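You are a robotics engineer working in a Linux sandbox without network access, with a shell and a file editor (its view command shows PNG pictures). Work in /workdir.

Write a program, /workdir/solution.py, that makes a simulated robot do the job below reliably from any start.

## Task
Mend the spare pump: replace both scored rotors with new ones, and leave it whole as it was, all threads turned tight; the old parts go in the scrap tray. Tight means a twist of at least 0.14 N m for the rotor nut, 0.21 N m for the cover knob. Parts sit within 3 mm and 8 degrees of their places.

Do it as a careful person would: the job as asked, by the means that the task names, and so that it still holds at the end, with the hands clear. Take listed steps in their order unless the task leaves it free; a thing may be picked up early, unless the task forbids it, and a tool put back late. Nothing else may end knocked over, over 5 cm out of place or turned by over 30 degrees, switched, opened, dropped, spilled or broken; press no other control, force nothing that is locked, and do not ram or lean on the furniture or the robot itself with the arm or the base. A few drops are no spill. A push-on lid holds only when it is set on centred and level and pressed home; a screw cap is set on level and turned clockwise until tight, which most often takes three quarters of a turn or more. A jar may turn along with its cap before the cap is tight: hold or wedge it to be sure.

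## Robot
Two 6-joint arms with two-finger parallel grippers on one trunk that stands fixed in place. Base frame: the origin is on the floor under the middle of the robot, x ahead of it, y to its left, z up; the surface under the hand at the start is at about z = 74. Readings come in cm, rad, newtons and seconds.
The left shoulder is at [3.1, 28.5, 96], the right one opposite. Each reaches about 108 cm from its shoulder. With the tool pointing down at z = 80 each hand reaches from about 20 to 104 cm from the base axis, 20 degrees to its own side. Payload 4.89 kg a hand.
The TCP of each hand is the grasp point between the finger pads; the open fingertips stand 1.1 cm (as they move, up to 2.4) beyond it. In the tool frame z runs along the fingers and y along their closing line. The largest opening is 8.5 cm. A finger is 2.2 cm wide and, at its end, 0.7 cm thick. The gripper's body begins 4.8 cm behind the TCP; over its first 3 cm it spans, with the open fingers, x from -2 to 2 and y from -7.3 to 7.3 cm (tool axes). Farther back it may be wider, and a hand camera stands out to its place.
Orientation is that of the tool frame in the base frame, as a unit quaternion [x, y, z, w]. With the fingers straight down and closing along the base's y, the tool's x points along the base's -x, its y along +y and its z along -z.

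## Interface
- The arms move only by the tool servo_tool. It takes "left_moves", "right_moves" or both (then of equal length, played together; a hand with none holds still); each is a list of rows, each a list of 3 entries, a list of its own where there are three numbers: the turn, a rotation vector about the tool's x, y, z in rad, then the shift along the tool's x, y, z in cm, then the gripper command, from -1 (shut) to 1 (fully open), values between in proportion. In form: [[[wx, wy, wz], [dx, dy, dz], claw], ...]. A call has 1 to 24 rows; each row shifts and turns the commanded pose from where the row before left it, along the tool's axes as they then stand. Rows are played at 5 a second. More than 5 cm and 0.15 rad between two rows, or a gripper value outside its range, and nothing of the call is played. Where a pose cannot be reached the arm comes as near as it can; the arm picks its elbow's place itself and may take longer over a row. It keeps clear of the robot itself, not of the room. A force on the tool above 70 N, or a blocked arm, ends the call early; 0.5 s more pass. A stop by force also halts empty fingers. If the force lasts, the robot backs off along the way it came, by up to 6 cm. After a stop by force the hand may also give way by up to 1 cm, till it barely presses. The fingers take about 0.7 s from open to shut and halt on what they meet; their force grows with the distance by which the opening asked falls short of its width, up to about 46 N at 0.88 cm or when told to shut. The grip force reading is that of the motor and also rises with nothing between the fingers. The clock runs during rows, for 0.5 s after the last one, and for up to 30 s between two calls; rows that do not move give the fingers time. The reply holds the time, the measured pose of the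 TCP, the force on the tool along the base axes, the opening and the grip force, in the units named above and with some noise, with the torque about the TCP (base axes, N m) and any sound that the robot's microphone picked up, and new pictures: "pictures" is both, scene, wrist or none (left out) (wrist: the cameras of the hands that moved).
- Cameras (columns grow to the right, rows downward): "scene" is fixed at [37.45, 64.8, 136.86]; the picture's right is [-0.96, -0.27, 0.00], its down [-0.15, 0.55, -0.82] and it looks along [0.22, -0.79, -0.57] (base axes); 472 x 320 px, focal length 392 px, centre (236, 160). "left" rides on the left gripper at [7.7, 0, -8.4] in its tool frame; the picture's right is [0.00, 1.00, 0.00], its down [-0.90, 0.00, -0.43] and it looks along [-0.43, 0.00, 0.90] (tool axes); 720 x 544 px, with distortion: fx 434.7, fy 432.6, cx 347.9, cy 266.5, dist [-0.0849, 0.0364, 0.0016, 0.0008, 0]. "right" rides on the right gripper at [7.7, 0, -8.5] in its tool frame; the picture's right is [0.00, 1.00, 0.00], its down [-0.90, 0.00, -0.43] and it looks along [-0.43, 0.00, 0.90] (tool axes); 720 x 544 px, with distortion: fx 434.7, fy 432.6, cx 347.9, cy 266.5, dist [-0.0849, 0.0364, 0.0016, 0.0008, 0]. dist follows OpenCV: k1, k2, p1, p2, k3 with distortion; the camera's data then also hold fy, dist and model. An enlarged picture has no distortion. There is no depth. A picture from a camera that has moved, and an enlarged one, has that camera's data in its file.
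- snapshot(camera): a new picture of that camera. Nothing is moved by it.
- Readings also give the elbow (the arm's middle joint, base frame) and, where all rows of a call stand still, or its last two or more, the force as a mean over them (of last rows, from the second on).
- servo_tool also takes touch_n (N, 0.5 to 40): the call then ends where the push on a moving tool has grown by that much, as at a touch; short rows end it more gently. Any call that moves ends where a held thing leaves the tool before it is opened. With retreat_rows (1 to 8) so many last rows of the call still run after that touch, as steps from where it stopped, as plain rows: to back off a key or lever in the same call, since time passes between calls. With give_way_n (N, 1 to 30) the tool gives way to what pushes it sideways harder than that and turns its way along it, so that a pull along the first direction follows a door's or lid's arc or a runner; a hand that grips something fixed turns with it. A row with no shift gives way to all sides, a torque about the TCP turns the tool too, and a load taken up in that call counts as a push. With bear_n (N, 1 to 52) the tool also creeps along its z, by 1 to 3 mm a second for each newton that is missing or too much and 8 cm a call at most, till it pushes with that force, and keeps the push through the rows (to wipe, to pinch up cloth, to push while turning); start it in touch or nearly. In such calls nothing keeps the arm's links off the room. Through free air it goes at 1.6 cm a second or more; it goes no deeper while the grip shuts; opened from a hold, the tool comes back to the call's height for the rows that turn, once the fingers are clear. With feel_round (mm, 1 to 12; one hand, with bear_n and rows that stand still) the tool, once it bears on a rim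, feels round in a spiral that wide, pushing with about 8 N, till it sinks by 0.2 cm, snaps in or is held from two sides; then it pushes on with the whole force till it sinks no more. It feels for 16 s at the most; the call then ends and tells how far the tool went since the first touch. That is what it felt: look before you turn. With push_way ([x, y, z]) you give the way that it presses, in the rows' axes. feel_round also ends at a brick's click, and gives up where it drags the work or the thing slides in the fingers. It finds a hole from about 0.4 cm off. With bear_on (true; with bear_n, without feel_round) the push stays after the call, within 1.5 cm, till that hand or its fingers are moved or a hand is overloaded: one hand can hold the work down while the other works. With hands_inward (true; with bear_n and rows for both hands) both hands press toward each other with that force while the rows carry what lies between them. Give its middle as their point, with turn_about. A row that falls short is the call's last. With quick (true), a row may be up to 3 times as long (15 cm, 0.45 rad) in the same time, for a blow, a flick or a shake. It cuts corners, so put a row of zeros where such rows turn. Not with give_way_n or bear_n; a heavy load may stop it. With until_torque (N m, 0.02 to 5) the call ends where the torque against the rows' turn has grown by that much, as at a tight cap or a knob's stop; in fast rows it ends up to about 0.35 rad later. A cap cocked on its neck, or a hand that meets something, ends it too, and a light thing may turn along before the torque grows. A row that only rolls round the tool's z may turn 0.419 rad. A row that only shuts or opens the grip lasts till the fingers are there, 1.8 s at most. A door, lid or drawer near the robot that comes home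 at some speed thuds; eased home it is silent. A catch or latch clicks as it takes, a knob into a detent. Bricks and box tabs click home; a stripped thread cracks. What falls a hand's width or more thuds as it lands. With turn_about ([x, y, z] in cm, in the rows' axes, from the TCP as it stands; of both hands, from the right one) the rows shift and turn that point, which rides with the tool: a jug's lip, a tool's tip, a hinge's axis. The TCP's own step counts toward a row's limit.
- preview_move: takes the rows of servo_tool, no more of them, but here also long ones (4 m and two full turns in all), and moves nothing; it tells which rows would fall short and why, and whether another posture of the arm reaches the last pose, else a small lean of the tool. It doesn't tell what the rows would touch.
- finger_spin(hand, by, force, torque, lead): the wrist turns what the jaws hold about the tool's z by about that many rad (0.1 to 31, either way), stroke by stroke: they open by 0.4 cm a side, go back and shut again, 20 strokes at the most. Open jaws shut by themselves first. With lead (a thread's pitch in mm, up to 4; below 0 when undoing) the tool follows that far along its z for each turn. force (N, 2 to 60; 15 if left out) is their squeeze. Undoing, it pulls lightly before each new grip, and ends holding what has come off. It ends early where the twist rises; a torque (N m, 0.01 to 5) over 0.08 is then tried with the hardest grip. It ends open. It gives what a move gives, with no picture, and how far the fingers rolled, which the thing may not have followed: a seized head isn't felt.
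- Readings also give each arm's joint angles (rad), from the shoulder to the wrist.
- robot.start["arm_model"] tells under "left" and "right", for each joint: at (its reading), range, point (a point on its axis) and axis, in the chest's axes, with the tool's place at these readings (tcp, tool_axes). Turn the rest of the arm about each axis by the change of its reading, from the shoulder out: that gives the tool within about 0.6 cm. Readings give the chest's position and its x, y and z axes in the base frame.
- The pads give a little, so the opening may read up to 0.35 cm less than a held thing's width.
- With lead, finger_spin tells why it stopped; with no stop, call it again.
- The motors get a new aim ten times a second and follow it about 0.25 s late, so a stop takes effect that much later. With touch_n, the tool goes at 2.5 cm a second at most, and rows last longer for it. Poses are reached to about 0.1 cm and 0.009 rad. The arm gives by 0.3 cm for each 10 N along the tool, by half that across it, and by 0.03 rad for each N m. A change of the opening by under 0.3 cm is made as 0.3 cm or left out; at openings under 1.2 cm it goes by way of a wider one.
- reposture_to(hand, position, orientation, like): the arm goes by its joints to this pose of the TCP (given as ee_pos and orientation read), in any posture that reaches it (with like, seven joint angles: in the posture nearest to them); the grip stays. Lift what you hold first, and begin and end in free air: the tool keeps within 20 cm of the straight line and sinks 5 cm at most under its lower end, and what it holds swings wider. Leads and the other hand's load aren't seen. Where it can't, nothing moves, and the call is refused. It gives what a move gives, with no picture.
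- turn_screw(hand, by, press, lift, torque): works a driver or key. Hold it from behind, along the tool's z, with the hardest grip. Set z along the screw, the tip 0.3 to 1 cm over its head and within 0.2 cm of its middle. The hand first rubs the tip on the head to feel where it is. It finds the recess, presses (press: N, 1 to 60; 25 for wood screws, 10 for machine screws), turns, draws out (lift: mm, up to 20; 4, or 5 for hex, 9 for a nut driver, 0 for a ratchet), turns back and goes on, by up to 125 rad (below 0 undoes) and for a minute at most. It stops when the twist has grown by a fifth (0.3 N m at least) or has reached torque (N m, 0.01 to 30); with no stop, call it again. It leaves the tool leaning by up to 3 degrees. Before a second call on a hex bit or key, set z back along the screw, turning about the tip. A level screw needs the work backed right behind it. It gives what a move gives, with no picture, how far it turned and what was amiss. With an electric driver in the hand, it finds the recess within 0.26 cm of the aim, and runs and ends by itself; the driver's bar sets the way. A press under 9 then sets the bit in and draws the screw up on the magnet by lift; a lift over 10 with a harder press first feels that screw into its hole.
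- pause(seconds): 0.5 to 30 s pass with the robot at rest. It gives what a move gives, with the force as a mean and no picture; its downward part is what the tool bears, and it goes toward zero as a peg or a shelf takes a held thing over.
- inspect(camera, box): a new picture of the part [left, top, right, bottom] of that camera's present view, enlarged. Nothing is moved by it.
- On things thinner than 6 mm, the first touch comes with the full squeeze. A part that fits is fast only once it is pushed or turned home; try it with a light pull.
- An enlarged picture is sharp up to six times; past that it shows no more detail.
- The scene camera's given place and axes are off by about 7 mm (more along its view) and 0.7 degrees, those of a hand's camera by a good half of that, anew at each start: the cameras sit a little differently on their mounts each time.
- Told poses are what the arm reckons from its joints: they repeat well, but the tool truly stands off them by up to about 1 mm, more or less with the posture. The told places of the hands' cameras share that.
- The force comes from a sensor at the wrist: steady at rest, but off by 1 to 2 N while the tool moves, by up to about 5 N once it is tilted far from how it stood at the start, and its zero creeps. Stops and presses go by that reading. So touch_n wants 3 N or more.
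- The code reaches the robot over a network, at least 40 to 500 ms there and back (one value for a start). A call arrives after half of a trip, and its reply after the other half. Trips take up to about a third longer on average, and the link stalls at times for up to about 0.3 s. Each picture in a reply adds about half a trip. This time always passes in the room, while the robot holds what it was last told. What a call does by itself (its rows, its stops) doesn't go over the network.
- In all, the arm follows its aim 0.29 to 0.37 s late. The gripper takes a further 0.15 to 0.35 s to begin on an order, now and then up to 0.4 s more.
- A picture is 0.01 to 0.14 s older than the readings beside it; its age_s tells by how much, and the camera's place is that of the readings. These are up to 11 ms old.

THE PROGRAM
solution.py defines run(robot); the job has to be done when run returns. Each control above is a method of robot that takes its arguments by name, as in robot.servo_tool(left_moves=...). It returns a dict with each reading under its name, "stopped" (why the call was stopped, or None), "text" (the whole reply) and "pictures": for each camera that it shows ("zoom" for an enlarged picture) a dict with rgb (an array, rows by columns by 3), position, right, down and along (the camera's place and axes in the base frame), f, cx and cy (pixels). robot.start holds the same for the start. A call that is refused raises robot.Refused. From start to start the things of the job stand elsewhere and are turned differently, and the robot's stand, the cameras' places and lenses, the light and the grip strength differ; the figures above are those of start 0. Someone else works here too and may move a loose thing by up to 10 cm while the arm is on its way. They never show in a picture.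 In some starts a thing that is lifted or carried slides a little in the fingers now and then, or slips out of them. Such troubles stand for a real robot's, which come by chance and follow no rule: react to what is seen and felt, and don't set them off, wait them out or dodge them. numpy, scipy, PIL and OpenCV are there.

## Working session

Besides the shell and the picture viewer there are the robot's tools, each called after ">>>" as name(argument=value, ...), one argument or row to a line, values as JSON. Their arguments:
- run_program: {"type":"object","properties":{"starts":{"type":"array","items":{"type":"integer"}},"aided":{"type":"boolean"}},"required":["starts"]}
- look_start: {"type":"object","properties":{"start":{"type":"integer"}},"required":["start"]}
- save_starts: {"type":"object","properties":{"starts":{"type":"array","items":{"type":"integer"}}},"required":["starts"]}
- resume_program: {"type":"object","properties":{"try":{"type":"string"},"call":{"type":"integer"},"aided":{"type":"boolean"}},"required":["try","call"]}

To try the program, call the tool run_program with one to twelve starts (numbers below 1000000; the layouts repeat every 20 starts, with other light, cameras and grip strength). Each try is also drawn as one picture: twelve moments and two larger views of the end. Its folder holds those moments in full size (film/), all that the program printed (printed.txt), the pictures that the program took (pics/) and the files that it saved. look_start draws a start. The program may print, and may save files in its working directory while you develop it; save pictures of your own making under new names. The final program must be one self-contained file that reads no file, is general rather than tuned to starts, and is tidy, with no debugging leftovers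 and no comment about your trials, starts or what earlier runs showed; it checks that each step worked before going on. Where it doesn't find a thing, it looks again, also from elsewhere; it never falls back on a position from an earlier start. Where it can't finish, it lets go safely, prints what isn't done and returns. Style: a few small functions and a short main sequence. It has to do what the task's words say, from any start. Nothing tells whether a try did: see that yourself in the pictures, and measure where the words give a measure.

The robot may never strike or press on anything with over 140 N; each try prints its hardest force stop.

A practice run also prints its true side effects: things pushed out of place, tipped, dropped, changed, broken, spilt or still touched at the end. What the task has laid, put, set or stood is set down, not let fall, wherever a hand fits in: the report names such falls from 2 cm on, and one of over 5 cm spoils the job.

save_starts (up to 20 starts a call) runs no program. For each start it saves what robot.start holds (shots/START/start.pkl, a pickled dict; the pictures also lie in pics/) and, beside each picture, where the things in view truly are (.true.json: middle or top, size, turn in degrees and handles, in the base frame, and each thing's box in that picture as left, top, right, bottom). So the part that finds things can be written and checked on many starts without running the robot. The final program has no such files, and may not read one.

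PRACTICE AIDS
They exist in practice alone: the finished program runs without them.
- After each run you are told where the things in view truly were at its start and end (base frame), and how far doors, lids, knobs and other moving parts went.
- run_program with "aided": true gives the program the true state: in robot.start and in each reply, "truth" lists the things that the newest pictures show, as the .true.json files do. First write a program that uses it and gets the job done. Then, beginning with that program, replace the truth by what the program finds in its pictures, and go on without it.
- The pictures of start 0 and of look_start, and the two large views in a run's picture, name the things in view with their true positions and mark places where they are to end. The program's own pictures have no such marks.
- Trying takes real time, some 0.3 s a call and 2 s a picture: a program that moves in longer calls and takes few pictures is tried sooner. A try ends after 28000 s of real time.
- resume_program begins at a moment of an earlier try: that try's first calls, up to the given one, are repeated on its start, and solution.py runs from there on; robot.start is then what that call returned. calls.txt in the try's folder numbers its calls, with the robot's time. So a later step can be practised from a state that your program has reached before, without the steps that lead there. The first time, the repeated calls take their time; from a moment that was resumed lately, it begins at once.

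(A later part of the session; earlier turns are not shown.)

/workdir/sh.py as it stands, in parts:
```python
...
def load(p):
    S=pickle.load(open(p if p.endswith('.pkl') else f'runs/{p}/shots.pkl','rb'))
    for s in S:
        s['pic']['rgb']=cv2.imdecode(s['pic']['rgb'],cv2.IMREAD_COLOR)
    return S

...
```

```bash
cd /workdir && sed -n 400,790p prog.py
```

```text
    """The tool's pose for gripping a part as it lies, and the width that the jaws will find."""
    kind, tipped = part.kind, tilt_of(part.pose) > 0.8
    by_lobes = tipped and kind.shape is LOBES
    waist = carried(part.pose, (0, 0, 1.8 if by_lobes else (kind.ledge + kind.top) / 2))
    floor = carried(part.pose, kind.points)[:, 2].min() + (0 if tipped else kind.ledge)
    pose = tool(waist, yaw, lean)
    width = np.ptp(carried(inv(pose) @ part.pose, kind.points)[:, 1]) if by_lobes else kind.width
    pose = pose @ frame((0, 0, 0.8))
    pose = raised(pose, max(0, floor + 0.2 + 1.1 * abs(np.sin(lean)) - pose[2, 3]))
    return pose @ frame((0, 0, (width / 2 - 0.65) ** 2 / 10 - 2.4)), width


# ---------------------------------------------------------------- the bench

class Bench:
    """Both hands and what is known of the things on the table."""
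    CELLS = np.dstack(np.mgrid[30:111, -55:56, TABLE:TABLE + 1][..., 0])

    def __init__(self, robot):
        self.hands = [Hand(robot, "left"), Hand(robot, "right")]
        self.knobs = [Part(KNOB, frame((x, 0, 8.3)), seated=True) for x in (STUD, -STUD)]
        self.cover = Part(COVER, frame((0, 0, 7.8)), seated=True)
        self.nuts = [Part(NUT, frame((x, 0, 8.9)), seated=True) for x in (SHAFT, -SHAFT)]
        self.old = [Part(OLD, frame((x, 0, 5.3)), seated=True) for x in (SHAFT, -SHAFT)]
        self.new, self.tray = [Part(NEW), Part(NEW)], Part(TRAY)
        self.parts = self.knobs + [self.cover] + self.nuts + self.old + self.new + [self.tray]
        self.clutter = None

    def use(self, hand):
        """Sends the other hand out of this one's way."""
        for other in self.hands:
            if other is not hand and other.sign * other.aim[1, 3] < 34:
                other.fly(tool((52, other.sign * 36, TABLE + 30)))
        return hand

    def nearest(self, *poses):
        return min(self.hands, key=lambda hand: max(hand.stretch(tool(pose[:3, 3])) for pose in poses))

    def survey(self, aside=0.0):
        views = [self.use(hand).look(tool((x, hand.sign * (y + aside), TABLE + z), 0, lean)) for hand in self.hands
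                 for x, y, z, lean in ((55, 16, 34, -0.35), (73, 21, 34, -0.35), (74, 4, 31, 0))]
        self.clutter = self.CELLS[~np.any([view.shows("table", self.CELLS) for view in views], 0)] + (0, 0, 3)
        return views

    def obstacles(self, but):
        """The tops of all that stands on the table, but for one part."""
        return np.vstack([self.clutter, carried(self.hands[0].pump, PUMP.points)] + [
            carried(part.pose, part.kind.points[::3]) for part in self.parts if part is not but and part.pose is not None])

    def roomiest(self, hand, part, choices):
        """Of some (tool pose, width), the one in reach that keeps the hand farthest from all else."""
        tops = self.obstacles(part)

        def cost(choice):
            pose, width = choice
            sides = [(x, i * y, z) for i in (-1, 1) for x, y, z in (
                (0, width / 2 + 1.2, 2.3), (0, width / 2 + 2.5, -1), (0, 6, -5), (9, 2, -7.5), (5.5, 2, -7))]
            gaps = carried(pose, sides)[:, None] - tops
            room = np.hypot(norm(gaps[..., :2], axis=2), gaps[..., 2].clip(0)).min(1)
            return (np.sum((2.5 - room).clip(0) ** 2) + 20 * max(0, hand.stretch(pose)) + 40 * (1 + pose[2, 2])
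                    + 0.3 * abs(yaw_of(pose)) + 100 * (abs(yaw_of(pose)) > 1.9))

        return min(choices, key=cost)

    def free_spot(self, part, hands, room):
        """A clear place on the table near the pump, not behind it, which these hands can reach."""
        pump, cells = hands[0].pump[:3, 3], self.CELLS.reshape(-1, 3)
        clear = KDTree(self.obstacles(part)[:, :2]).query(cells[:, :2])[0]
        wished = pump + (-12, 10 * sum(hand.sign for hand in hands), 0)
        cost = (norm(cells - wished, axis=1) + 20 * (room - clear).clip(0) + 5 * (cells[:, 0] - pump[0]).clip(0)
                + 5 * (room + 9 - norm(cells - pump, axis=1)).clip(0) + 2 * (48 - cells[:, 0]).clip(0))
        spot = next(at for at in cells[np.argsort(cost)] if all(hand.stretch(tool(at)) < -3 for hand in hands))
        return np.r_[spot[:2], pump[2]]

    def recognise(self, views, part, table):
        """The pose in which the pictures best show a part on the table, or None."""
        kind, found = part.kind, []
        yaws = np.radians(np.arange(0, 360, 7.5))
        tilts = [0] if kind in (TRAY, COVER) else [0, np.pi / 2] if kind is NUT else [0, np.pi / 2, np.pi]
        turns = [frame(turn=(0, 0, yaw)) @ frame(turn=(tilt, 0, 0)) for tilt in tilts
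                 for yaw in (yaws if tilt == np.pi / 2 else [0] if kind.round else yaws[:24])]
        for view in views:
            for x, y, _ in view.patches(kind, table + 0.7 * kind.top):
                match, pose = view.fit(kind, [kind.resting((x, y, table), turn) for turn in turns], 1 + kind.radius / 3)
                if view.contrast(kind, pose) > 0.4:
                    found.append((match, pose))
        twins = [other.pose for other in self.parts if other.kind is kind and other is not part and other.pose is not None]
        found = [one for one in found if one[0] > RECOGNISED and all(apart(one[1], twin) > 2 for twin in twins)]
        return max(found, key=lambda one: one[0])[1] if found else None

    def find(self, part, hand):
        """Looks at a loose part from straight above, or as near to that as the hand gets."""
        for attempt in range(4):
            pose = tool(np.r_[part.pose[:2, 3], TABLE])
            while hand.stretch(pose) > 0:
                pose = frame(unit((hand.shoulder - pose[:3, 3]) * (1, 1, 0))) @ pose
            seen = self.recognise([self.use(hand).look(pose)], part, hand.pump[2, 3])
            if seen is not None and apart(seen, part.pose) < 2:
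                part.pose = seen
                return
            if seen is None:
                seen = self.recognise(self.survey(4 * attempt), part, hand.pump[2, 3])
            part.pose = part.pose if seen is None else seen
        raise Mishap(f"the {part.kind.name} isn't to be seen")


def find_pump(views):
    """The pump's rough pose: where two black patches lie as far apart as the studs and look like its knobs."""
    found = []
    for view in views:
        knobs = [view.fit(KNOB, [frame(at - (0, 0, KNOB.top))], 1.5) for at in view.patches(KNOB, TABLE + 12.8)]
        for (one, a), (other, b) in combinations(sorted(knobs, key=lambda knob: knob[1][1, 3]), 2):
            if min(one, other) > RECOGNISED and abs(apart(a, b) - 2 * STUD) < 1:
                x, y, _ = (b - a)[:3, 3]
                found.append((one + other, frame(np.r_[(a + b)[:2, 3] / 2, TABLE], (0, 0, np.arctan2(y, x)))))
    return max(found, key=lambda one: one[0])[1] if found else None


def calibrate(hand, pump):
    """Looks at the knobs from several sides and works out how the camera sits and where the pump is."""
    seats = [frame((hand.sign * x, 0, 8.3)) for x in (STUD, -STUD)]
    top = carried(pump @ seats[0], (0, 0, KNOB.top))
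    shots = [(hand.look(tool(pump[:3, 3] + (-1, 0, 23))), seats)]
    for yaw, lean, away in (0, 0.5, 8), (-2, 0, 11), (-2, 0, 4), (0, 0, 4), (2, 0, 4), (2, 0, 11):
        hand.go(tool(top, yaw, lean) @ frame((0, 0, -away)))
        shots.append((hand.look(), seats[:1]))
    shots = [(view, seat) for view, seen in shots for seat in seen]
    x = np.r_[np.zeros(6), pump[:3, 3], yaw_of(pump)]

    def pump_at(x):
        return frame(x[6:9], (0, 0, x[9]))

    def misses(x):
        for view, _ in shots:
            view.pose = view.told @ frame(x[:3], x[3:6])
        off = [view.project(carried(pump_at(x) @ seat, (0, 0, KNOB.top))) - pixel for (view, seat), pixel in zip(shots, pixels)]
        return np.r_[np.ravel(off), x[:3], 50 * x[3:6]]

    for reach in 2.5, 0.5, 0.2:
        pixels = [view.project(carried(view.fit(KNOB, [pump_at(x) @ seat], reach)[1], (0, 0, KNOB.top))) for view, seat in shots]
        x = least_squares(misses, x, loss="soft_l1").x
        left = misses(x)[:-6]
    if np.abs(left).max() > 2.5:
        raise Mishap(f"the {hand.side} camera's views of the knobs don't agree")
    hand.mount, hand.pump = frame(x[:3], x[3:6]), pump_at(x)


def get_bearings(bench):
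    """Finds the pump, the new rotors and the tray."""
    for aside in 0, 5, -4:
        views = bench.survey(aside)
        pump = find_pump(views)
        for part in bench.new + [bench.tray]:
            if part.pose is None:
                part.pose = bench.recognise(views, part, TABLE)
        if pump is not None and all(part.pose is not None for part in bench.new + [bench.tray]):
            break
    else:
        raise Mishap("the pump, the tray or a new rotor isn't to be seen")
    for hand in bench.hands[::-1]:
        calibrate(bench.use(hand), pump)
    for part in bench.parts:
        if part.seated:
            part.pose = hand.pump @ part.seat


# ---------------------------------------------------------------- taking and putting

def grip(hand, part, pose, width):
    hand.opening = min(8.5, width + (1.1 if part.seated else 1.6))
    hand.fly(pose)
    if hand.lower(pose, 0, 8, soft=0) > 0.4:
        raise Mishap(f"something is in the way of the fingers at the {part.kind.name}")
    if abs(hand.jaws(0) - width) > 0.4:
        hand.jaws(min(8.5, width + 1.6))
        raise Mishap(f"the fingers missed the {part.kind.name}")


def lift(hand, part, slowly=0.5):
    """Lifts the gripped part, which the jaws have drawn to their middle."""
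    hold = inv(hand.pose) @ part.pose
    hand.part, hand.hold = part, frame((0, -carried(hold, (0, 0, part.kind.top / 2))[1], 0)) @ hold
    part.seated = False
    hand.go(raised(hand.aim, slowly), step=0.6)
    hand.go(hand.over(hand.aim), step=3)


def sits_true(hand):
    """Measures how the part lies in the jaws; tells whether it is still in line with the tool."""
    view, kind, held = hand.look(), hand.part.kind, hand.pose @ hand.hold
    match, pose = view.fit(kind, [held], 0.5)
    pads = frame(carried(hand.pose, (0, 0, 1.5))) @ frame(turn=(0, 0, yaw_of(hand.pose)))
    slid = [pads @ frame((0, 0, -down), (0, swing, 0)) @ inv(pads) @ held
            for down in (0, 0.25, 0.5, 0.75) for swing in np.arange(-0.3, 0.31, 0.06)]
    better, other = view.fit(kind, slid, 0.8, FREE)
    hand.hold = inv(hand.pose) @ (other if better > match + 0.04 else pose)
    hand.info = match, better, inv(hand.pose) @ pose, inv(hand.pose) @ other
    return tilt_of(hand.pose @ hand.hold) < 0.05 and (not kind.pitch or norm(hand.hold[:2, 3]) < 0.15)


def set_down(bench, hand, poses):
    """Sets the held part down in whichever of these poses leaves the hand most room."""
    goal, _ = bench.roomiest(hand, hand.part, [(pose @ inv(hand.hold), hand.part.kind.width) for pose in poses])
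    hand.fly(goal)
    if hand.lower(goal, 0.8, 4) > 1.6:
        bench.clutter = np.r_[bench.clutter, [hand.pose[:3, 3]]]
        raise Mishap(f"something is in the way where the {hand.part.kind.name} is to go")
    hand.let_go(hand.pose @ hand.hold)


def park(bench, hand, shared=False):
    """Stands the held part on a free spot; a shared one is in reach of both hands."""
    kind = hand.part.kind
    spot = bench.free_spot(hand.part, [hand] + [h for h in bench.hands if shared and h is not hand], kind.radius + 4.5)
    set_down(bench, hand, [frame(spot, (0, 0, yaw_of(hand.pose @ hand.hold) + by)) for by in
                           (np.arange(12) * np.pi / 6 if kind is not COVER else [0])])


def stand_up(bench, hand, part):
    raise Mishap("tipped")


def fetch(bench, hand, part):
    """Ends with a loose part held upright in this hand, wherever and however it lay."""
    for _ in range(8):
        if hand.part is part:
            return
        taker = hand if hand.stretch(tool(part.pose[:3, 3])) < 0 else bench.nearest(part.pose)
        bench.find(part, taker)
        if taker.stretch(tool(part.pose[:3, 3])) > 0 and taker is not bench.nearest(part.pose):
            continue
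        if tilt_of(part.pose) > 0.1:
            stand_up(bench, taker, part)
            continue
        yaws = yaw_of(part.pose) + np.arange(0, 2 * np.pi, np.pi if part.kind is COVER else np.pi / 12)
        pose, width = bench.roomiest(taker, part, [grasp(part, yaw, lean) for yaw in yaws for lean in (0, 0.3)])
        grip(taker, part, pose, width)
        lift(taker, part)
        if taker is not hand or pose[2, 2] > -0.99:
            park(bench, taker, shared=taker is not hand)
    raise Mishap(f"the {part.kind.name} can't be got hold of")


# ---------------------------------------------------------------- threads

def comes_off(hand):
    """Pulls lightly at the gripped part; tells whether it follows."""
    before, height = hand.aim, hand.pose[2, 3]
    hand.play([raised(before, 0.28)] * 2)
    return hand.pose[2, 3] - height > 0.17


def unscrew(hand, part):
    kind, seat = part.kind, part.pose
    hand.fly(grasp(part, 0)[0])
    grip(hand, part, *grasp(part, hand.heading - STROKE / 2))
    for stroke in range(1, 14):
        hand.stroke(-1, kind.pitch)
        part.pose = raised(seat, min(0.75, stroke * STROKE / 2 / np.pi * kind.pitch))
        if stroke > 3 and comes_off(hand):
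            part.pose = raised(part.pose, 0.28)
            return
        hand.wind_back(grasp(part, 0)[0], -1, kind.width + 1)
    raise Mishap(f"the {kind.name} doesn't come off")


def tighten(hand, part):
    """Turns a part that has run down its thread on, bit by bit, till the twist is well over what is asked."""
    most = 0
    for _ in range(3):
        hand.wind_back(grasp(part, 0)[0], 0.3, part.kind.width + 1)
        slack = hand.read("ft_torque")[2]
        hand.jaws(0)
        for _ in range(16):
            hand.play([hand.aim @ frame(turn=(0, 0, 0.06))] * 3)
            most = max(most, hand.read("ft_torque")[2] - slack)
            if most > 1.45 * part.kind.tight:
                return
        if most > 1.2 * part.kind.tight:
            return
    raise Mishap(f"the {part.kind.name} doesn't get tight")


def screw_on(hand, part, seat):
    """Runs the held part, which rests on its stud, down the thread."""
    kind = part.kind
    hand.stroke(1, kind.pitch, until_torque=0.1)
    if comes_off(hand):
        raise Mishap(f"the {kind.name}'s thread didn't catch")
    part.pose, part.seated, hand.part = seat, True, None
    for stroke in range(1, 12):
        hand.wind_back(raised(grasp(part, 0)[0], max(0.1, 0.7 - stroke * kind.pitch)), 1, kind.width + 1)
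        if not hand.stroke(1, kind.pitch, until_torque=0.1):
            break
    tighten(hand, part)
    hand.jaws(kind.width + 1.1)
    hand.go(hand.over(hand.aim), step=3)


# ---------------------------------------------------------------- the steps

def pull(bench, hand, part):
    """Ends with the part in the hand: off the pump, or from where it has got to."""
    if not part.seated:
        return fetch(bench, hand, part)
    part.pose = bench.use(hand).pump @ part.seat
    if part.kind is OLD:
        view = hand.look(tool(part.pose[:3, 3]))
        match, seen = view.fit(OLD, [turned(part.pose, (0, 0, yaw)) for yaw in np.radians(np.arange(0, 180, 7.5))], 0.3)
        if match < 0.3:
            raise Mishap("the scored rotor isn't to be seen on its shaft")
        part.seat = turned(part.seat, (0, 0, yaw_of(seen) - yaw_of(part.pose)))
        part.pose = hand.pump @ part.seat
    if part.kind.pitch:
        unscrew(hand, part)
    else:
        grip(hand, part, *grasp(part, wrap(yaw_of(part.pose) - 0.3 * -hand.sign, np.pi) + 0.3 * -hand.sign))
    lift(hand, part, slowly=4.6 if part.kind is OLD else 2.4)


def take_off(bench, part):
    hand = bench.nearest(bench.hands[0].pump @ part.seat)
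    pull(bench, hand, part)
    park(bench, hand)


def scrap(bench, part):
    hand = bench.nearest(bench.tray.pose)
    pull(bench, hand, part)
    bench.find(bench.tray, hand)
    slots = [bench.tray.pose @ frame((0, y, 0.4)) for y in (4, -4)]
    other, = (rotor for rotor in bench.old if rotor is not part)
    slot = max(slots, key=lambda slot: apart(slot, other.pose))
    set_down(bench, hand, [slot, turned(slot, (0, 0, np.pi))])


def put_on(bench, part):
    seat = bench.hands[0].pump @ part.seat
    hand = bench.nearest(seat, part.pose) if part.kind is NEW else bench.nearest(seat)
    seat, kind = hand.pump @ part.seat, part.kind
    fetch(bench, hand, part)
    yaw = yaw_of(seat @ inv(hand.hold))
    hand.fly(tool(seat[:3, 3], 0 if kind.round else wrap(yaw + 0.3 * hand.sign, np.pi) - 0.3 * hand.sign))
    if kind.round:
        hand.go(tool(hand.aim[:3, 3], hand.heading + STROKE / 2))
    if not sits_true(hand):
        park(bench, hand)
        raise Mishap(f"the {kind.name} slid in the fingers")
    held = hand.aim @ hand.hold
    goal = tool((0, 0, 0), yaw_of(hand.aim) + (0 if kind.round else wrap(yaw_of(seat) - yaw_of(held), np.pi)))
    goal = frame(seat[:3, 3] - carried(goal, hand.hold[:3, 3])) @ goal
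    rest = 0.75 if kind.pitch else 0
    hand.go(hand.over(goal))
    if hand.lower(raised(goal, rest), 0.6, 4, soft=1.3) > 0.4:
        hand.play([hand.aim] * 5, bear_n=10, feel_round=4)
        if hand.lower(raised(goal, rest), 0.6, 4) > 0.4:
            raise Mishap(f"the {kind.name} doesn't go on")
    if kind.pitch:
        screw_on(hand, part, seat)
    else:
        hand.let_go(seat)
        part.seated = True


def persist(step, bench, *part):
    """Tries a step till it works; after a mishap the hands draw back and it begins again from how things are."""
    for _ in range(6):
        try:
            return step(bench, *part)
        except Mishap as mishap:
            print(f"Trying again: {mishap}.")
            for hand in bench.hands:
                hand.go(hand.over(hand.aim), step=2)
    raise Mishap(f"{step.__name__} failed")


def run(robot):
    bench = Bench(robot)
    persist(get_bearings, bench)
    for part in bench.knobs + [bench.cover] + bench.nuts:
        persist(take_off, bench, part)
    for old, new in zip(bench.old, bench.new):
        persist(scrap, bench, old)
        new.seat = old.seat
    for part in bench.new + bench.nuts + [bench.cover] + bench.knobs:
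        persist(put_on, bench, part)
    bench.use(None)
```

```bash
cd /workdir && cat dev.py && cat lg.sh sh.py mont.py t22.py && cat solution.py && ls runs
```

```text
"""Practice wrapper: logs everything prog.py does into log.txt; prints only a short digest."""
import sys, inspect, pickle, traceback, builtins, time, os
import numpy as np, cv2
import prog as P
np.set_printoptions(precision=2,suppress=True,linewidth=220,legacy='1.25')
LOG=open('log.txt','w'); DIG=[]; S=dict(n=0,t=0,truth=[],bench=None,hook=None,tag='')
NAME={'cover':'pump cover'}
def log(*a): builtins.print(*a,file=LOG,flush=True)
def dig(*a):
    s=f"[{S['n']} {S['t']:.0f}s] "+' '.join(map(str,a)); DIG.append(s); log('##',s)
P.print=dig
def chain():
    f=inspect.currentframe(); c=[]
    while f:
        if f.f_code.co_filename.endswith('prog.py') and f.f_code.co_name not in('run','persist','play','<listcomp>','<genexpr>'): c.append(f.f_code.co_name)
        f=f.f_back
    return '>'.join(c[::-1][-4:])
def ps(p): return f"{p[:3,3]} y{np.degrees(P.yaw_of(p)):.1f} t{np.degrees(P.tilt_of(p)):.1f}"
def true_of(kind,pose):
    T=[t for t in S['truth'] if t['name']==NAME.get(kind.name,kind.name) and 'centre' in t]
    if not T: return ''
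    mid=P.carried(pose,(0,0,kind.top/2))
    t=min(T,key=lambda t:np.linalg.norm(t['centre']-mid))
    return f"| d{mid-t['centre']} dy{np.degrees(P.wrap(P.yaw_of(pose)-np.radians(t['yaw']),np.pi)) if not kind.round else 0:.0f} T{t['tilt']}"
class Robot:
    def __init__(s,r): s.r=r; s.start=r.start; s.Refused=r.Refused
    def __getattr__(s,name):
        def call(**kw):
            if S['hook']: kw=S['hook'](name,kw) or kw
            r=getattr(s.r,name)(**kw); S['n']+=1; S['t']=r.get('time_s',S['t'])
            if r.get('truth'): S['truth']=r['truth']
            if name=='servo_tool':
                side='left' if 'left_moves' in kw else 'right'
                p=P.frame(r[side+'_ee_pos'],P.Rotation.from_quat(r[side+'_orientation']).as_rotvec())
                h=[h for h in S['bench'].hands if h.side==side][0]
                o={k:v for k,v in kw.items() if not k.endswith('moves') and k!='pictures'}
                extra=[l[:150] for l in r['text'].split('\n') if not l.startswith(('time_s','left_','right_','chest','left joints','right joints','stopped'))]
                log(f"{S['n']:3d} {S['t']:6.1f} {side[0]} {chain()} x{len(kw[side+'_moves'])} {p[:3,3]} y{np.degrees(P.yaw_of(p)):.1f} t{180-np.degrees(P.tilt_of(p)):.1f} e{p[:3,3]-h.aim[:3,3]} F{np.array(r[side+'_force'])} Tz{r[side+'_ft_torque'][2]} g{r[side+'_finger_gap']}",o or '',(r['stopped'] or '')[15:110],extra or '')
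            else: log(f"{S['n']:3d} {S['t']:6.1f} {name} {kw if name!='preview_move' else ''} {chain()}")
            return r
        return call
def wrap_fn(owner,name,after):
    f=getattr(owner,name)
    def g(*a,**k):
        r=f(*a,**k); after(r,*a,**k); return r
    g.__name__=name; setattr(owner,name,g)
wrap_fn(P.View,'fit',lambda r,v,kind,*a,**k: log(f"      fit {kind.name} {r[0]:.2f} c{v.contrast(kind,r[1]):.2f} {ps(r[1])} {true_of(kind,r[1])}") if 'calibrate' not in chain() else None)
wrap_fn(P.Bench,'__init__',lambda r,b,*a: S.update(bench=b))
def cal(r,h,*a):
    log('      mount',h.side,h.mount[:3,3].round(3).tolist(),P.rotvec(h.mount).round(5).tolist()); dig('pump',h.side[0],ps(h.pump))
wrap_fn(P,'calibrate',cal)
wrap_fn(P,'sits_true',lambda r,h: log('      hold',r,h.hold[:3,3],f'tilt {180-np.degrees(P.tilt_of(h.hold)):.1f}'))
def state(b):
    return dict(hands=[{k:v for k,v in h.__dict__.items() if k not in('robot','reply','part')}|dict(part=b.parts.index(h.part) if h.part else None) for h in b.hands],
        parts=[{k:v for k,v in p.__dict__.items() if k!='kind'} for p in b.parts],other={k:v for k,v in b.__dict__.items() if isinstance(v,(np.ndarray,float,int))})
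STATES={}
persist0=P.persist
def persist(step,b,*part):
    name=step.__name__+''.join(f' {p.kind.name} {b.parts.index(p)}' for p in part)
    if S.get('skip'):
        if name!=S['skip']: return
        S['skip']=None
        for h,d in zip(b.hands,S['state']['hands']): h.__dict__.update(d); h.part=b.parts[d['part']] if d['part'] is not None else None
        for p,d in zip(b.parts,S['state']['parts']): p.__dict__.update(d)
        b.__dict__.update(S['state']['other'])
    if S.get('stop')==name: raise SystemExit
    log('=====',name,'after call',S['n']); STATES[name]=(S['n'],pickle.loads(pickle.dumps(state(b)))); S['tag']=name
    return persist0(step,b,*part)
P.persist=persist
def resume(run,name):
    n,S['state']=pickle.load(open(f'/workdir/runs/{run}/states.pkl','rb'))[name]; S['skip']=name; S['n']=n
def run(robot,body=None):
    t=time.process_time()
    try: (body or P.run)(Robot(robot)); dig('END')
    except BaseException as e: log(traceback.format_exc()); dig('EXC in',S['tag'],repr(e)[:200])
    pickle.dump(STATES,open('states.pkl','wb'))
    builtins.print('\n'.join(d[:170] for d in DIG[-14:]),f'cpu {time.process_time()-t:.0f}')
#!/bin/bash
# lg.sh run from to  : compact log between calls
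awk -v a=$2 -v b=$3 '{n=$1+0; if ($1 ~ /^[0-9]+$/) cur=n; if (cur>=a && cur<=b) print}' runs/$1/log.txt | sed 's/take_off>//; s/put_on>//; s/pull>//; s/fetch>//; s/(left hand): //; s/(right hand): //; s/the force on the tool changed by as much as.*/TOUCH/; s/  */ /g' | cut -c1-${4:-200}
import pickle,cv2,numpy as np
def load(p):
    S=pickle.load(open(p if p.endswith('.pkl') else f'runs/{p}/shots.pkl','rb'))
    for s in S:
        s['pic']['rgb']=cv2.imdecode(s['pic']['rgb'],cv2.IMREAD_COLOR)
    return S

import json
def pic(run,n,side='right'):
    f=f'runs/{run}/pics/{n:03d}_{side}'
    d=json.load(open(f+'.json')); d['rgb']=cv2.imread(f+'.png')[:,:,::-1].copy(); return d
import sys,cv2,numpy as np,os
def mont(files,out,cols=2,scale=1.0,rot=False):
    ims=[]
    for f in files:
        m=cv2.imread(f) if isinstance(f,str) else f
        if rot: m=m[::-1,::-1].copy()
        if scale!=1: m=cv2.resize(m,None,fx=scale,fy=scale,interpolation=cv2.INTER_AREA if scale<1 else cv2.INTER_CUBIC)
        if isinstance(f,str): cv2.putText(m,os.path.basename(f)[:-4],(4,16),0,0.55,(0,255,255),1,cv2.LINE_AA)
        ims.append(m)
    H=max(m.shape[0] for m in ims);W=max(m.shape[1] for m in ims)
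    rows=(len(ims)+cols-1)//cols
    o=np.zeros((rows*H,cols*W,3),np.uint8)
    for i,m in enumerate(ims): o[i//cols*H:i//cols*H+m.shape[0],i%cols*W:i%cols*W+m.shape[1]]=m
    cv2.imwrite(out,o)
if __name__=='__main__':
    mont(sys.argv[5:],sys.argv[1],int(sys.argv[2]),float(sys.argv[3]),sys.argv[4]=='r')
import prog as P, sh, numpy as np, cv2, mont
mR=P.frame([-0.114, 0.021, 0.786],[-0.00044, 0.00172, -0.00234])
tray=P.frame((80.7,-26.6,74.0),(0,0,np.radians(-105)))
out=[]
for n in 222,14:
    p=sh.pic('013_start3',n,'right'); v=P.View(p,mR)
    im=cv2.undistort(p['rgb'],v.lens,np.array(p['dist']))[:,:,::-1].copy()
    S=2.5; im=cv2.resize(im,None,fx=S,fy=S,interpolation=cv2.INTER_CUBIC)
    for pr,col in (P.TRAY.shape[0],(0,255,0)),(P.Prism(P.oblong(7.0,8.0,0.6),0.4,3),(255,255,0)):
        for u,w in (v.project(P.carried(tray,pr.points))+0.5)*S: cv2.circle(im,(int(u),int(w)),1,col,-1)
    c=(v.project(P.carried(tray,(0,0,1)))*S).astype(int)
    x0=np.clip(c[0]-450,0,im.shape[1]-900);y0=np.clip(c[1]-450,0,im.shape[0]-900)
    out.append(cv2.resize(im[y0:y0+900,x0:x0+900],None,fx=.7,fy=.7,interpolation=cv2.INTER_AREA))
mont.mont(out,'v/a.png',2)
import sys; sys.path.insert(0,'/workdir')
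import dev
run=dev.run
002_start0
003_start0
004_start0
005_start0
006_start0
007_start0
008_start0
009_start0
010_start0
011_start1
011_start10
011_start12
011_start15
011_start3
011_start7
012_start10
012_start3
012_start4
013_start0
013_start10
013_start15
013_start3
013_start4
013_start6
```

```bash
cd /workdir && grep -n "left the tool\|slipp" runs/*/log.txt | cut -c1-260; ./lg.sh 013_start6 30 75 210 | head -80
```

```text
runs/013_start4/log.txt:170: 68  164.8 l park>set_down>fly>go x11 [56.95 14.99 93.53] y-3.9 t0.1 e[-0.04  0.01  0.05] F[ 0.9 -0.5  0.3] Tz0.0 g0.0  11 (left hand): the held thing left the tool; the commanded pose is now the measured one ['heard: thud']
runs/013_start4/log.txt:171:## [68 165s] Trying again: the cover knob slipped out of the fingers.
runs/013_start6/log.txt:180:108  280.5 l take_off>pull>lift>go x6 [81.5   0.49 87.52] y-90.5 t0.2 e[ 0.04 -0.03  0.06] F[-0.4  0.1  0.1] Tz-0.02 g0.0  6 (left hand): the held thing left the tool; the commanded pose is now the measured one 
runs/013_start6/log.txt:181:## [108 280s] Trying again: the cover slipped out of the fingers.
 30 58.2 l calibrate>look>fly>go x13 [80.56 0.08 96.99] y0.0 t0.1 e[ 0.05 0.01 -0.01] F[-0.6 0.2 -0.6] Tz-0.03 g8.52 
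 31 58.2 snapshot {'camera': 'left'} get_bearings>calibrate>look
 32 60.2 l get_bearings>calibrate>go x5 [77.74 6.9 93.88] y-0.1 t28.4 e[0.03 0.03 0.06] F[0. 0.5 0.7] Tz-0.06 g8.52 
 33 60.2 snapshot {'camera': 'left'} get_bearings>calibrate>look
 34 65.3 l get_bearings>calibrate>go x20 [81.56 6.9 97.85] y-114.4 t0.2 e[0.02 0.03 0.05] F[-0.4 -0.4 -0.6] Tz-0.02 g8.52 
 35 65.3 snapshot {'camera': 'left'} get_bearings>calibrate>look
 36 67.0 l get_bearings>calibrate>go x3 [81.54 6.89 90.74] y-114.4 t0.2 e[-0.01 0.01 -0.06] F[0.1 0.1 0.4] Tz-0.01 g8.52 
 37 67.0 snapshot {'camera': 'left'} get_bearings>calibrate>look
 38 69.5 l get_bearings>calibrate>go x7 [81.53 6.9 90.77] y0.1 t0.3 e[-0.01 0.03 -0.03] F[0.2 0.1 0.3] Tz-0.02 g8.52 
 39 69.5 snapshot {'camera': 'left'} get_bearings>calibrate>look
 40 71.9 l get_bearings>calibrate>go x7 [81.55 6.87 90.83] y114.5 t0.1 e[0. 0. 0.03] F[-0.1 -0.2 -0.1] Tz0.0 g8.52 
 41 71.9 snapshot {'camera': 'left'} get_bearings>calibrate>look
 42 73.6 l get_bearings>calibrate>go x3 [81.59 6.88 97.85] y114.4 t0.1 e[0.04 0.01 0.05] F[0.2 0. 0. ] Tz-0.02 g8.52 
 43 73.6 snapshot {'camera': 'left'} get_bearings>calibrate>look
 mount left [0.127, -0.1, -1.045] [-0.00347, -0.00539, 0.00514]
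## [43 74s] pump l [81.46 0.52 73.94] y89.5 t0.0
===== take_off cover knob 0 after call 43
 44 77.8 l unscrew>fly>go x8 [81.5 7.3 93.44] y0.2 t0.2 e[-0.02 -0.02 -0.01] F[ 0. -0.1 0.1] Tz-0.01 g8.52 
 45 81.6 l unscrew>grip>fly>go x11 [81.54 7.29 93.49] y178.7 t0.3 e[ 0.03 -0.03 0.05] F[ 0.1 -0.2 0.4] Tz0.0 g4.04 
 46 82.8 l unscrew>grip>lower>go x2 [81.54 7.27 92.66] y178.2 t0.3 e[ 0.02 -0.06 -0.03] F[-0.2 0.3 0.5] Tz-0.01 g4.04 
 47 85.8 l unscrew>grip>lower x11 [81.54 7.29 87.7 ] y178.2 t0.3 e[ 0.03 -0.04 0.02] F[-0.2 0. 0.4] Tz-0.01 g4.04 {'touch_n': 8} 
 48 87.2 l unscrew>grip>jaws x1 [81.53 7.3 87.7 ] y178.2 t0.3 e[ 0.02 -0.03 0.02] F[-0.7 0. 0.9] Tz0.04 g2.88 
 49 91.2 l unscrew>stroke x16 [81.54 7.28 87.79] y151.0 t0.2 e[ 0.03 -0.05 -0.01] F[ 0.1 -2.7 0.2] Tz-0.04 g2.88 
 50 95.8 l unscrew>wind_back x17 [81.54 7.31 87.84] y178.6 t0.3 e[ 0.03 -0.02 0.04] F[ 0.3 -0.4 0.3] Tz-0.01 g3.89 
 51 100.4 l unscrew>stroke x16 [81.51 7.28 87.98] y151.0 t0.2 e[-0. -0.05 0.06] F[ 0.4 -3. 0.7] Tz-0.04 g2.88 
 52 105.0 l unscrew>wind_back x17 [81.55 7.29 87.92] y178.3 t0.3 e[ 0.04 -0.04 0.01] F[-0.1 0.3 0.3] Tz-0.01 g3.89 
 53 109.5 l unscrew>stroke x16 [81.54 7.28 88.05] y150.9 t0.3 e[ 0.03 -0.05 0.02] F[-0.5 -2.8 0. ] Tz-0.03 g2.88 
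 54 114.2 l unscrew>wind_back x17 [81.55 7.33 88.06] y178.6 t0.1 e[0.04 0. 0.03] F[-0.4 0.2 0.3] Tz-0.01 g3.89 
 55 118.5 l unscrew>stroke x16 [81.54 7.27 88.17] y151.2 t0.2 e[ 0.03 -0.06 0.02] F[-0.1 -2.2 0. ] Tz-0.06 g2.88 
 56 119.7 l unscrew>comes_off x2 [81.54 7.27 88.17] y151.3 t0.2 e[ 0.03 -0.06 -0.26] F[ 0.7 -2.6 -3.2] Tz-0.05 g2.88 
 57 124.7 l unscrew>wind_back x17 [81.56 7.34 88.15] y178.5 t0.3 e[0.05 0.01 0.01] F[-0.2 0.1 -0.1] Tz0.0 g3.89 
 58 129.1 l unscrew>stroke x16 [81.57 7.29 88.28] y151.0 t0.2 e[ 0.06 -0.04 0.02] F[-0.2 -2.9 -0.4] Tz-0.05 g2.88 
 59 130.3 l unscrew>comes_off x2 [81.57 7.29 88.28] y151.0 t0.2 e[ 0.06 -0.04 -0.26] F[ 0.5 -3.2 -4. ] Tz-0.02 g2.88 
 60 135.3 l unscrew>wind_back x17 [81.53 7.36 88.23] y178.6 t0.3 e[ 0.02 0.03 -0.03] F[0.1 0.8 0.1] Tz-0.01 g3.96 
 61 139.9 l unscrew>stroke x16 [81.57 7.28 88.38] y151.3 t0.3 e[ 0.06 -0.05 0. ] F[-0.1 -2.4 -0.3] Tz-0.05 g2.88 
 62 141.1 l unscrew>comes_off x2 [81.57 7.28 88.38] y151.4 t0.3 e[ 0.06 -0.05 -0.28] F[ 0.9 -2.8 -5.3] Tz-0.05 g2.88 
 63 146.3 l unscrew>wind_back x17 [81.58 7.33 88.39] y178.6 t0.3 e[0.07 0. 0.02] F[-0.4 0.3 -0.1] Tz-0.01 g3.96 
 64 150.9 l unscrew>stroke x16 [81.53 7.3 88.45] y151.0 t0.2 e[ 0.02 -0.03 -0.04] F[ 0. 0.3 -0.1] Tz-0.01 g2.88 
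 65 152.1 l unscrew>comes_off x2 [81.52 7.32 88.76] y151.0 t0.2 e[ 0.01 -0.01 -0.01] F[-0.5 0.2 -0.6] Tz-0.03 g2.88 
 66 154.1 l lift>go x6 [81.53 7.29 91.19] y151.0 t0.2 e[ 0.02 -0.04 0.02] F[-0.2 0.3 -0.9] Tz-0.03 g2.88 
 67 155.3 l lift>go x2 [81.53 7.33 93.43] y151.0 t0.2 e[ 0.01 0.01 -0.01] F[ 0.1 0.2 -0.9] Tz-0.03 g2.88 
 68 158.8 l park>set_down>fly>go x13 [66.98 5.03 93.42] y1.4 t0.3 e[-0.02 0.04 -0.03] F[ 0.3 0.5 -0.5] Tz-0.02 g2.88 
 69 160.3 l park>set_down>lower>go x4 [67.03 4.96 84.38] y1.4 t0.3 e[ 0.03 -0.02 -0.05] F[-0.4 0.6 -0.5] Tz0.0 g2.88 
 70 164.1 l park>set_down>lower x17 [67.04 4.96 79.4 ] y0.9 t0.3 e[ 0.05 -0.03 0.77] F[-0.2 0.9 0.7] Tz0.0 g2.88 {'touch_n': 4} 16 TOUCH
 71 165.5 l park>set_down>let_go>jaws x1 [67.04 4.96 79.4 ] y0.9 t0.3 e[ 0.04 -0.03 -0. ] F[-0.2 0.5 0.2] Tz0.0 g3.96 
 72 167.7 l park>set_down>let_go>go x7 [66.99 4.96 93.52] y0.9 t0.3 e[-0.01 -0.02 0.08] F[ 0.3 0.1 -0.8] Tz-0.03 g3.96 
===== take_off cover knob 1 after call 72
 73 170.8 l use>fly>go x11 [ 51.94 35.93 103.94] y0.0 t0.2 e[-0.06 -0.07 -0.06] F[-0.1 -0.4 -0.1] Tz-0.02 g3.96 
 74 174.0 r unscrew>fly>go x12 [81.42 -6.25 93.25] y-0.0 t0.1 e[-0.06 0.07 -0.08] F[-0.4 -0.7 0.6] Tz0.0 g8.52 
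 75 177.6 r unscrew>grip>fly>go x10 [81.44 -6.28 93.33] y-149.9 t0.3 e[-0.03 0.04 -0. ] F[-0.6 0. 0.7] Tz-0.02 g4.04 
```

```bash
cd /workdir && cat runs/013_start3/printed.txt; ls runs/013_start3; head -30 runs/013_start3/calls.txt; ./lg.sh 013_start3 395 470 200
```

```text
[28 52s] pump r [76.5   0.51 74.01] y90.1 t0.0
[43 76s] pump l [76.46  0.53 73.99] y89.6 t0.0
[387 1043s] Trying again: the cover knob slid in the fingers.
[426 1154s] END cpu 34
calls.txt
film
film.png
log.txt
pics
printed.txt
solution.py
states.pkl
1 2.0 s servo_tool
2 3.8 s servo_tool
3 4.0 s snapshot
4 6.3 s servo_tool
5 6.5 s snapshot
6 8.7 s servo_tool
7 8.8 s snapshot
8 11.9 s servo_tool
9 14.2 s servo_tool
10 14.4 s snapshot
11 16.7 s servo_tool
12 16.9 s snapshot
13 19.0 s servo_tool
14 19.2 s snapshot
15 36.0 s servo_tool
16 36.2 s snapshot
17 38.1 s servo_tool
18 38.3 s snapshot
19 43.4 s servo_tool
20 43.5 s snapshot
21 45.1 s servo_tool
22 45.2 s snapshot
23 47.6 s servo_tool
24 47.8 s snapshot
25 50.1 s servo_tool
26 50.3 s snapshot
27 51.8 s servo_tool
28 52.0 s snapshot
29 57.5 s servo_tool
30 60.8 s servo_tool
395 1057.4 r grip>jaws x1 [ 67.02 -13. 79.47] y7.2 t0.3 e[ 0.06 -0.04 0.03] F[0.4 1.1 0.9] Tz0.0 g2.88 
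396 1058.6 r lift>go x2 [ 67.04 -13. 79.91] y7.2 t0.3 e[ 0.08 -0.04 -0.03] F[ 0.4 0. -0.6] Tz-0.01 g2.88 
397 1060.6 r lift>go x6 [ 66.98 -13.03 93.55] y7.2 t0.3 e[-0. -0.05 0.04] F[-0.4 0.7 -0.9] Tz0.0 g2.88 
398 1062.5 r fly>go x5 [76.54 -6.29 93.49] y-0.1 t0.1 e[ 0.02 0.01 -0.02] F[ 0.2 0.4 -0.9] Tz0.0 g2.88 
399 1065.3 r go x10 [76.54 -6.33 93.54] y-176.9 t0.2 e[ 0.01 -0.03 0.04] F[0. 0.6 0.4] Tz0.0 g2.88 
400 1065.3 snapshot {'camera': 'right'} sits_true>look
 fit cover knob 0.67 c0.53 [76.49 -6.3 88.08] y170.3 t0.3 | d[-0.02 -0. 0.03] dy0 T0
 fit cover knob 0.67 c0.53 [76.46 -6.31 88.08] y171.1 t0.1 | d[-0.03 -0.01 0.03] dy0 T0
 hold True [-0.06 -0.05 5.46] tilt 0.3
401 1067.0 r go x2 [76.54 -6.33 93.53] y-177.0 t0.2 e[-0.04 0.01 0.02] F[0.1 0.8 0.2] Tz0.0 g2.88 
402 1071.4 r lower x19 [76.58 -6.3 88.56] y-176.4 t0.2 e[-0. 0.04 0.64] F[0. 1. 0.9] Tz0.01 g2.88 {'touch_n': 4} 18 TOUCH
403 1076.6 r screw_on>stroke x16 [76.56 -6.32 88.45] y-148.8 t0.1 e[-0.02 0.02 0.01] F[-0.2 1.4 0.3] Tz0.04 g2.88 {'until_torque': 0.1} 
404 1077.9 r screw_on>comes_off x2 [76.56 -6.32 88.46] y-148.8 t0.1 e[-0.02 0.02 -0.26] F[ 0.2 1.5 -7.3] Tz0.01 g2.88 
405 1083.3 r screw_on>wind_back x17 [76.6 -6.3 88.31] y-176.6 t0.2 e[ 0.08 -0.01 -0.01] F[-0.7 0.7 0.7] Tz0.0 g3.96 
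406 1089.5 r screw_on>stroke x16 [76.54 -6.31 88.23] y-149.0 t0.3 e[ 0.02 -0.02 0.03] F[ 1.1 -1.9 0.2] Tz0.03 g2.88 {'until_torque': 0.1} 
407 1094.2 r screw_on>wind_back x17 [76.53 -6.28 88.22] y-176.6 t0.0 e[0.01 0.01 0.02] F[0. 0.6 0.1] Tz0.01 g3.88 
408 1099.8 r screw_on>stroke x16 [76.54 -6.33 88.09] y-148.9 t0.2 e[ 0.02 -0.04 0.01] F[ 1.4 -1.8 1.8] Tz0.04 g2.88 {'until_torque': 0.1} 
409 1104.4 r screw_on>wind_back x17 [76.51 -6.28 88.05] y-176.7 t0.3 e[-0.01 0.01 -0.02] F[-0.5 0.8 0. ] Tz0.0 g3.88 
410 1108.9 r screw_on>stroke x16 [76.52 -6.32 87.95] y-149.1 t0.2 e[ 0. -0.03 -0. ] F[ 0.3 -2.2 0.1] Tz0.03 g2.88 {'until_torque': 0.1} 
411 1113.5 r screw_on>wind_back x17 [76.51 -6.27 87.91] y-176.8 t0.1 e[-0.01 0.02 -0.04] F[-0.1 1.1 -0.7] Tz0.01 g3.88 
412 1118.3 r screw_on>stroke x16 [76.52 -6.33 87.82] y-149.0 t0.3 e[ 0. -0.04 -0.01] F[ 0.3 -2. 0.3] Tz0.04 g2.88 {'until_torque': 0.1} 
413 1123.0 r screw_on>wind_back x17 [76.51 -6.28 87.81] y-176.8 t0.3 e[-0.01 0.01 -0.04] F[-0.2 0.6 -0.1] Tz0.01 g3.88 
414 1128.2 r screw_on>stroke x16 [76.5 -6.32 87.71] y-149.3 t0.2 e[-0.02 -0.03 -0.02] F[ 0.5 -2.1 0.5] Tz0.03 g2.88 {'until_torque': 0.1} 
415 1132.8 r screw_on>wind_back x17 [76.51 -6.3 87.82] y-176.8 t0.0 e[-0.01 -0.01 -0.03] F[-0.5 0.2 0.3] Tz0.0 g3.88 
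416 1136.4 r screw_on>stroke x16 [76.54 -6.32 87.78] y9.9 t0.2 e[ 0.02 -0.03 0.05] F[-2.8 -1.3 1.1] Tz-0.09 g2.88 {'until_torque': 0.1} 10 the torque grew by the amount asked; the commanded pose is no
417 1138.7 r screw_on>tighten>wind_back x5 [76.63 -6.28 87.76] y68.6 t0.5 e[0.11 0.02 0.01] F[ 0.1 0.5 -0.1] Tz0.01 g3.88 
418 1140.1 r screw_on>tighten>jaws x1 [76.59 -6.27 87.77] y68.6 t0.5 e[0.07 0.03 0.02] F[-0.1 1.1 0. ] Tz-0.02 g2.88 
419 1141.5 r screw_on>tighten x3 [76.59 -6.27 87.77] y65.1 t0.3 e[0.07 0.03 0.02] F[-1.5 0.5 1. ] Tz0.11 g2.88 
420 1142.9 r screw_on>tighten x3 [76.6 -6.27 87.76] y61.7 t0.5 e[0.08 0.03 0.01] F[1.7 0.4 0.5] Tz0.13 g2.88 
421 1144.4 r screw_on>tighten x3 [76.6 -6.27 87.76] y58.4 t0.5 e[0.08 0.03 0.01] F[1.3 1.3 0.2] Tz0.27 g2.88 
422 1145.8 r screw_on>tighten x3 [76.61 -6.27 87.76] y55.3 t0.4 e[0.09 0.03 0.01] F[0.8 0.6 0.2] Tz0.24 g2.88 
423 1147.2 r screw_on>tighten x3 [76.62 -6.26 87.76] y52.0 t0.4 e[0.1 0.04 0.01] F[0.2 0.8 0.1] Tz0.32 g2.88 
424 1148.7 r screw_on>jaws x1 [76.62 -6.26 87.76] y51.4 t0.5 e[0.1 0.04 0.01] F[-0.4 0.8 0.2] Tz0.0 g4.04 
425 1150.1 r screw_on>go x3 [76.57 -6.27 93.56] y51.4 t0.5 e[0.05 0.03 0.05] F[0. 0. 0.2] Tz-0.01 g4.04 
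426 1153.8 r use>fly>go x14 [ 52.53 -36.47 103.86] y0.9 t0.5 e[ 0.53 -0.47 -0.14] F[-0.1 0.8 0.2] Tz0.0 g4.04 
## [426 1154s] END
```

```bash
cd /workdir && grep -l -i "preview\|fall short" runs/*/printed.txt runs/*/solution.py | head; grep -h -i -A2 "fall short\|would" runs/*/printed.txt | cut -c1-400 | head -20; python -c "
import json,glob,collections
c=collections.Counter()
for f in glob.glob('shots/*/pics/*.true.json'):
    d=json.load(open(f))
    for t in (d if isinstance(d,list) else d.get('things',d)):
        c[t['name']]+=1
print(c)
import pickle
s=pickle.load(open('shots/3/start.pkl','rb'))
print(s['arm_model']['left'])
"; grep -h "fit scored" runs/013*/log.txt; ls runs/013_start3/film
```

```text
Counter({'new rotor': 120, 'cover knob': 120, 'scrap tray': 117, 'pump cover': 60, 'pump leaflet': 12})
{'at': [0.16965, 0.29269, 0.00017, 1.47986, 1.77291, 1.57062, 0.1693], 'range': [[-2.96706, 2.96706], [-1.65806, 1.95477], [0.0, 0.0], [0.03491, 2.86234], [-1.15192, 4.76475], [-2.96706, 2.96706], [-3.05433, 3.05433]], 'point': [[6.0, 42.0, 0.0], [3.67, 28.4, 0.0], [3.67, 28.4, 0.0], [17.97, 39.24, 40.69], [55.82, 32.76, 32.84], [53.68, 20.24, 32.84], [63.54, 18.55, 22.84]], 'axis': [[0.0, 0.0, -1.0], [0.1688, 0.9857, 0.0], [0.0, 0.0, 0.0], [0.1688, 0.9857, 0.0], [-0.1688, -0.9857, 0.0], [0.9857, -0.1688, 0.0004], [-0.0003, 0.0003, 1.0]], 'slides': [False, False, False, False, False, False, False], 'tcp': [63.54, 18.55, 8.64], 'tool_axes': [[-1.0, 0.0002, -0.0003], [0.0002, 1.0, -0.0003], [0.0003, -0.0003, -1.0]]}
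      fit scored rotor 0.67 c0.66 [71.41  2.84 79.09] y-179.4 t0.0 | d[-0.09  0.14 -0.21] dy1 T0
      fit scored rotor 0.65 c0.83 [71.36 -1.66 79.09] y90.9 t0.0 | d[-0.14  0.14 -0.21] dy1 T0
      fit scored rotor 0.61 c0.65 [81.48 -2.19 79.19] y-179.6 t0.0 | d[-0.02  0.11 -0.11] dy0 T0
      fit scored rotor 0.58 c0.84 [81.46 -6.7  79.19] y90.4 t0.0 | d[-0.04  0.1  -0.11] dy0 T0
      fit scored rotor 0.68 c0.63 [81.38  2.75 79.08] y-179.0 t0.0 | d[-0.12  0.05 -0.22] dy1 T0
      fit scored rotor 0.66 c0.84 [81.38 -1.79 79.08] y90.6 t0.0 | d[-0.12  0.01 -0.22] dy1 T0
      fit scored rotor 0.67 c0.65 [76.5   2.8  79.31] y-179.6 t0.0 | d[0.   0.1  0.01] dy0 T0
      fit scored rotor 0.64 c0.84 [76.51 -1.75 79.31] y90.4 t0.0 | d[0.01 0.05 0.01] dy0 T0
00_0s.png
01_50s.png
02_86s.png
03_122s.png
04_186s.png
05_267s.png
06_376s.png
07_528s.png
08_730s.png
09_856s.png
10_1002s.png
11_1154s.png
```

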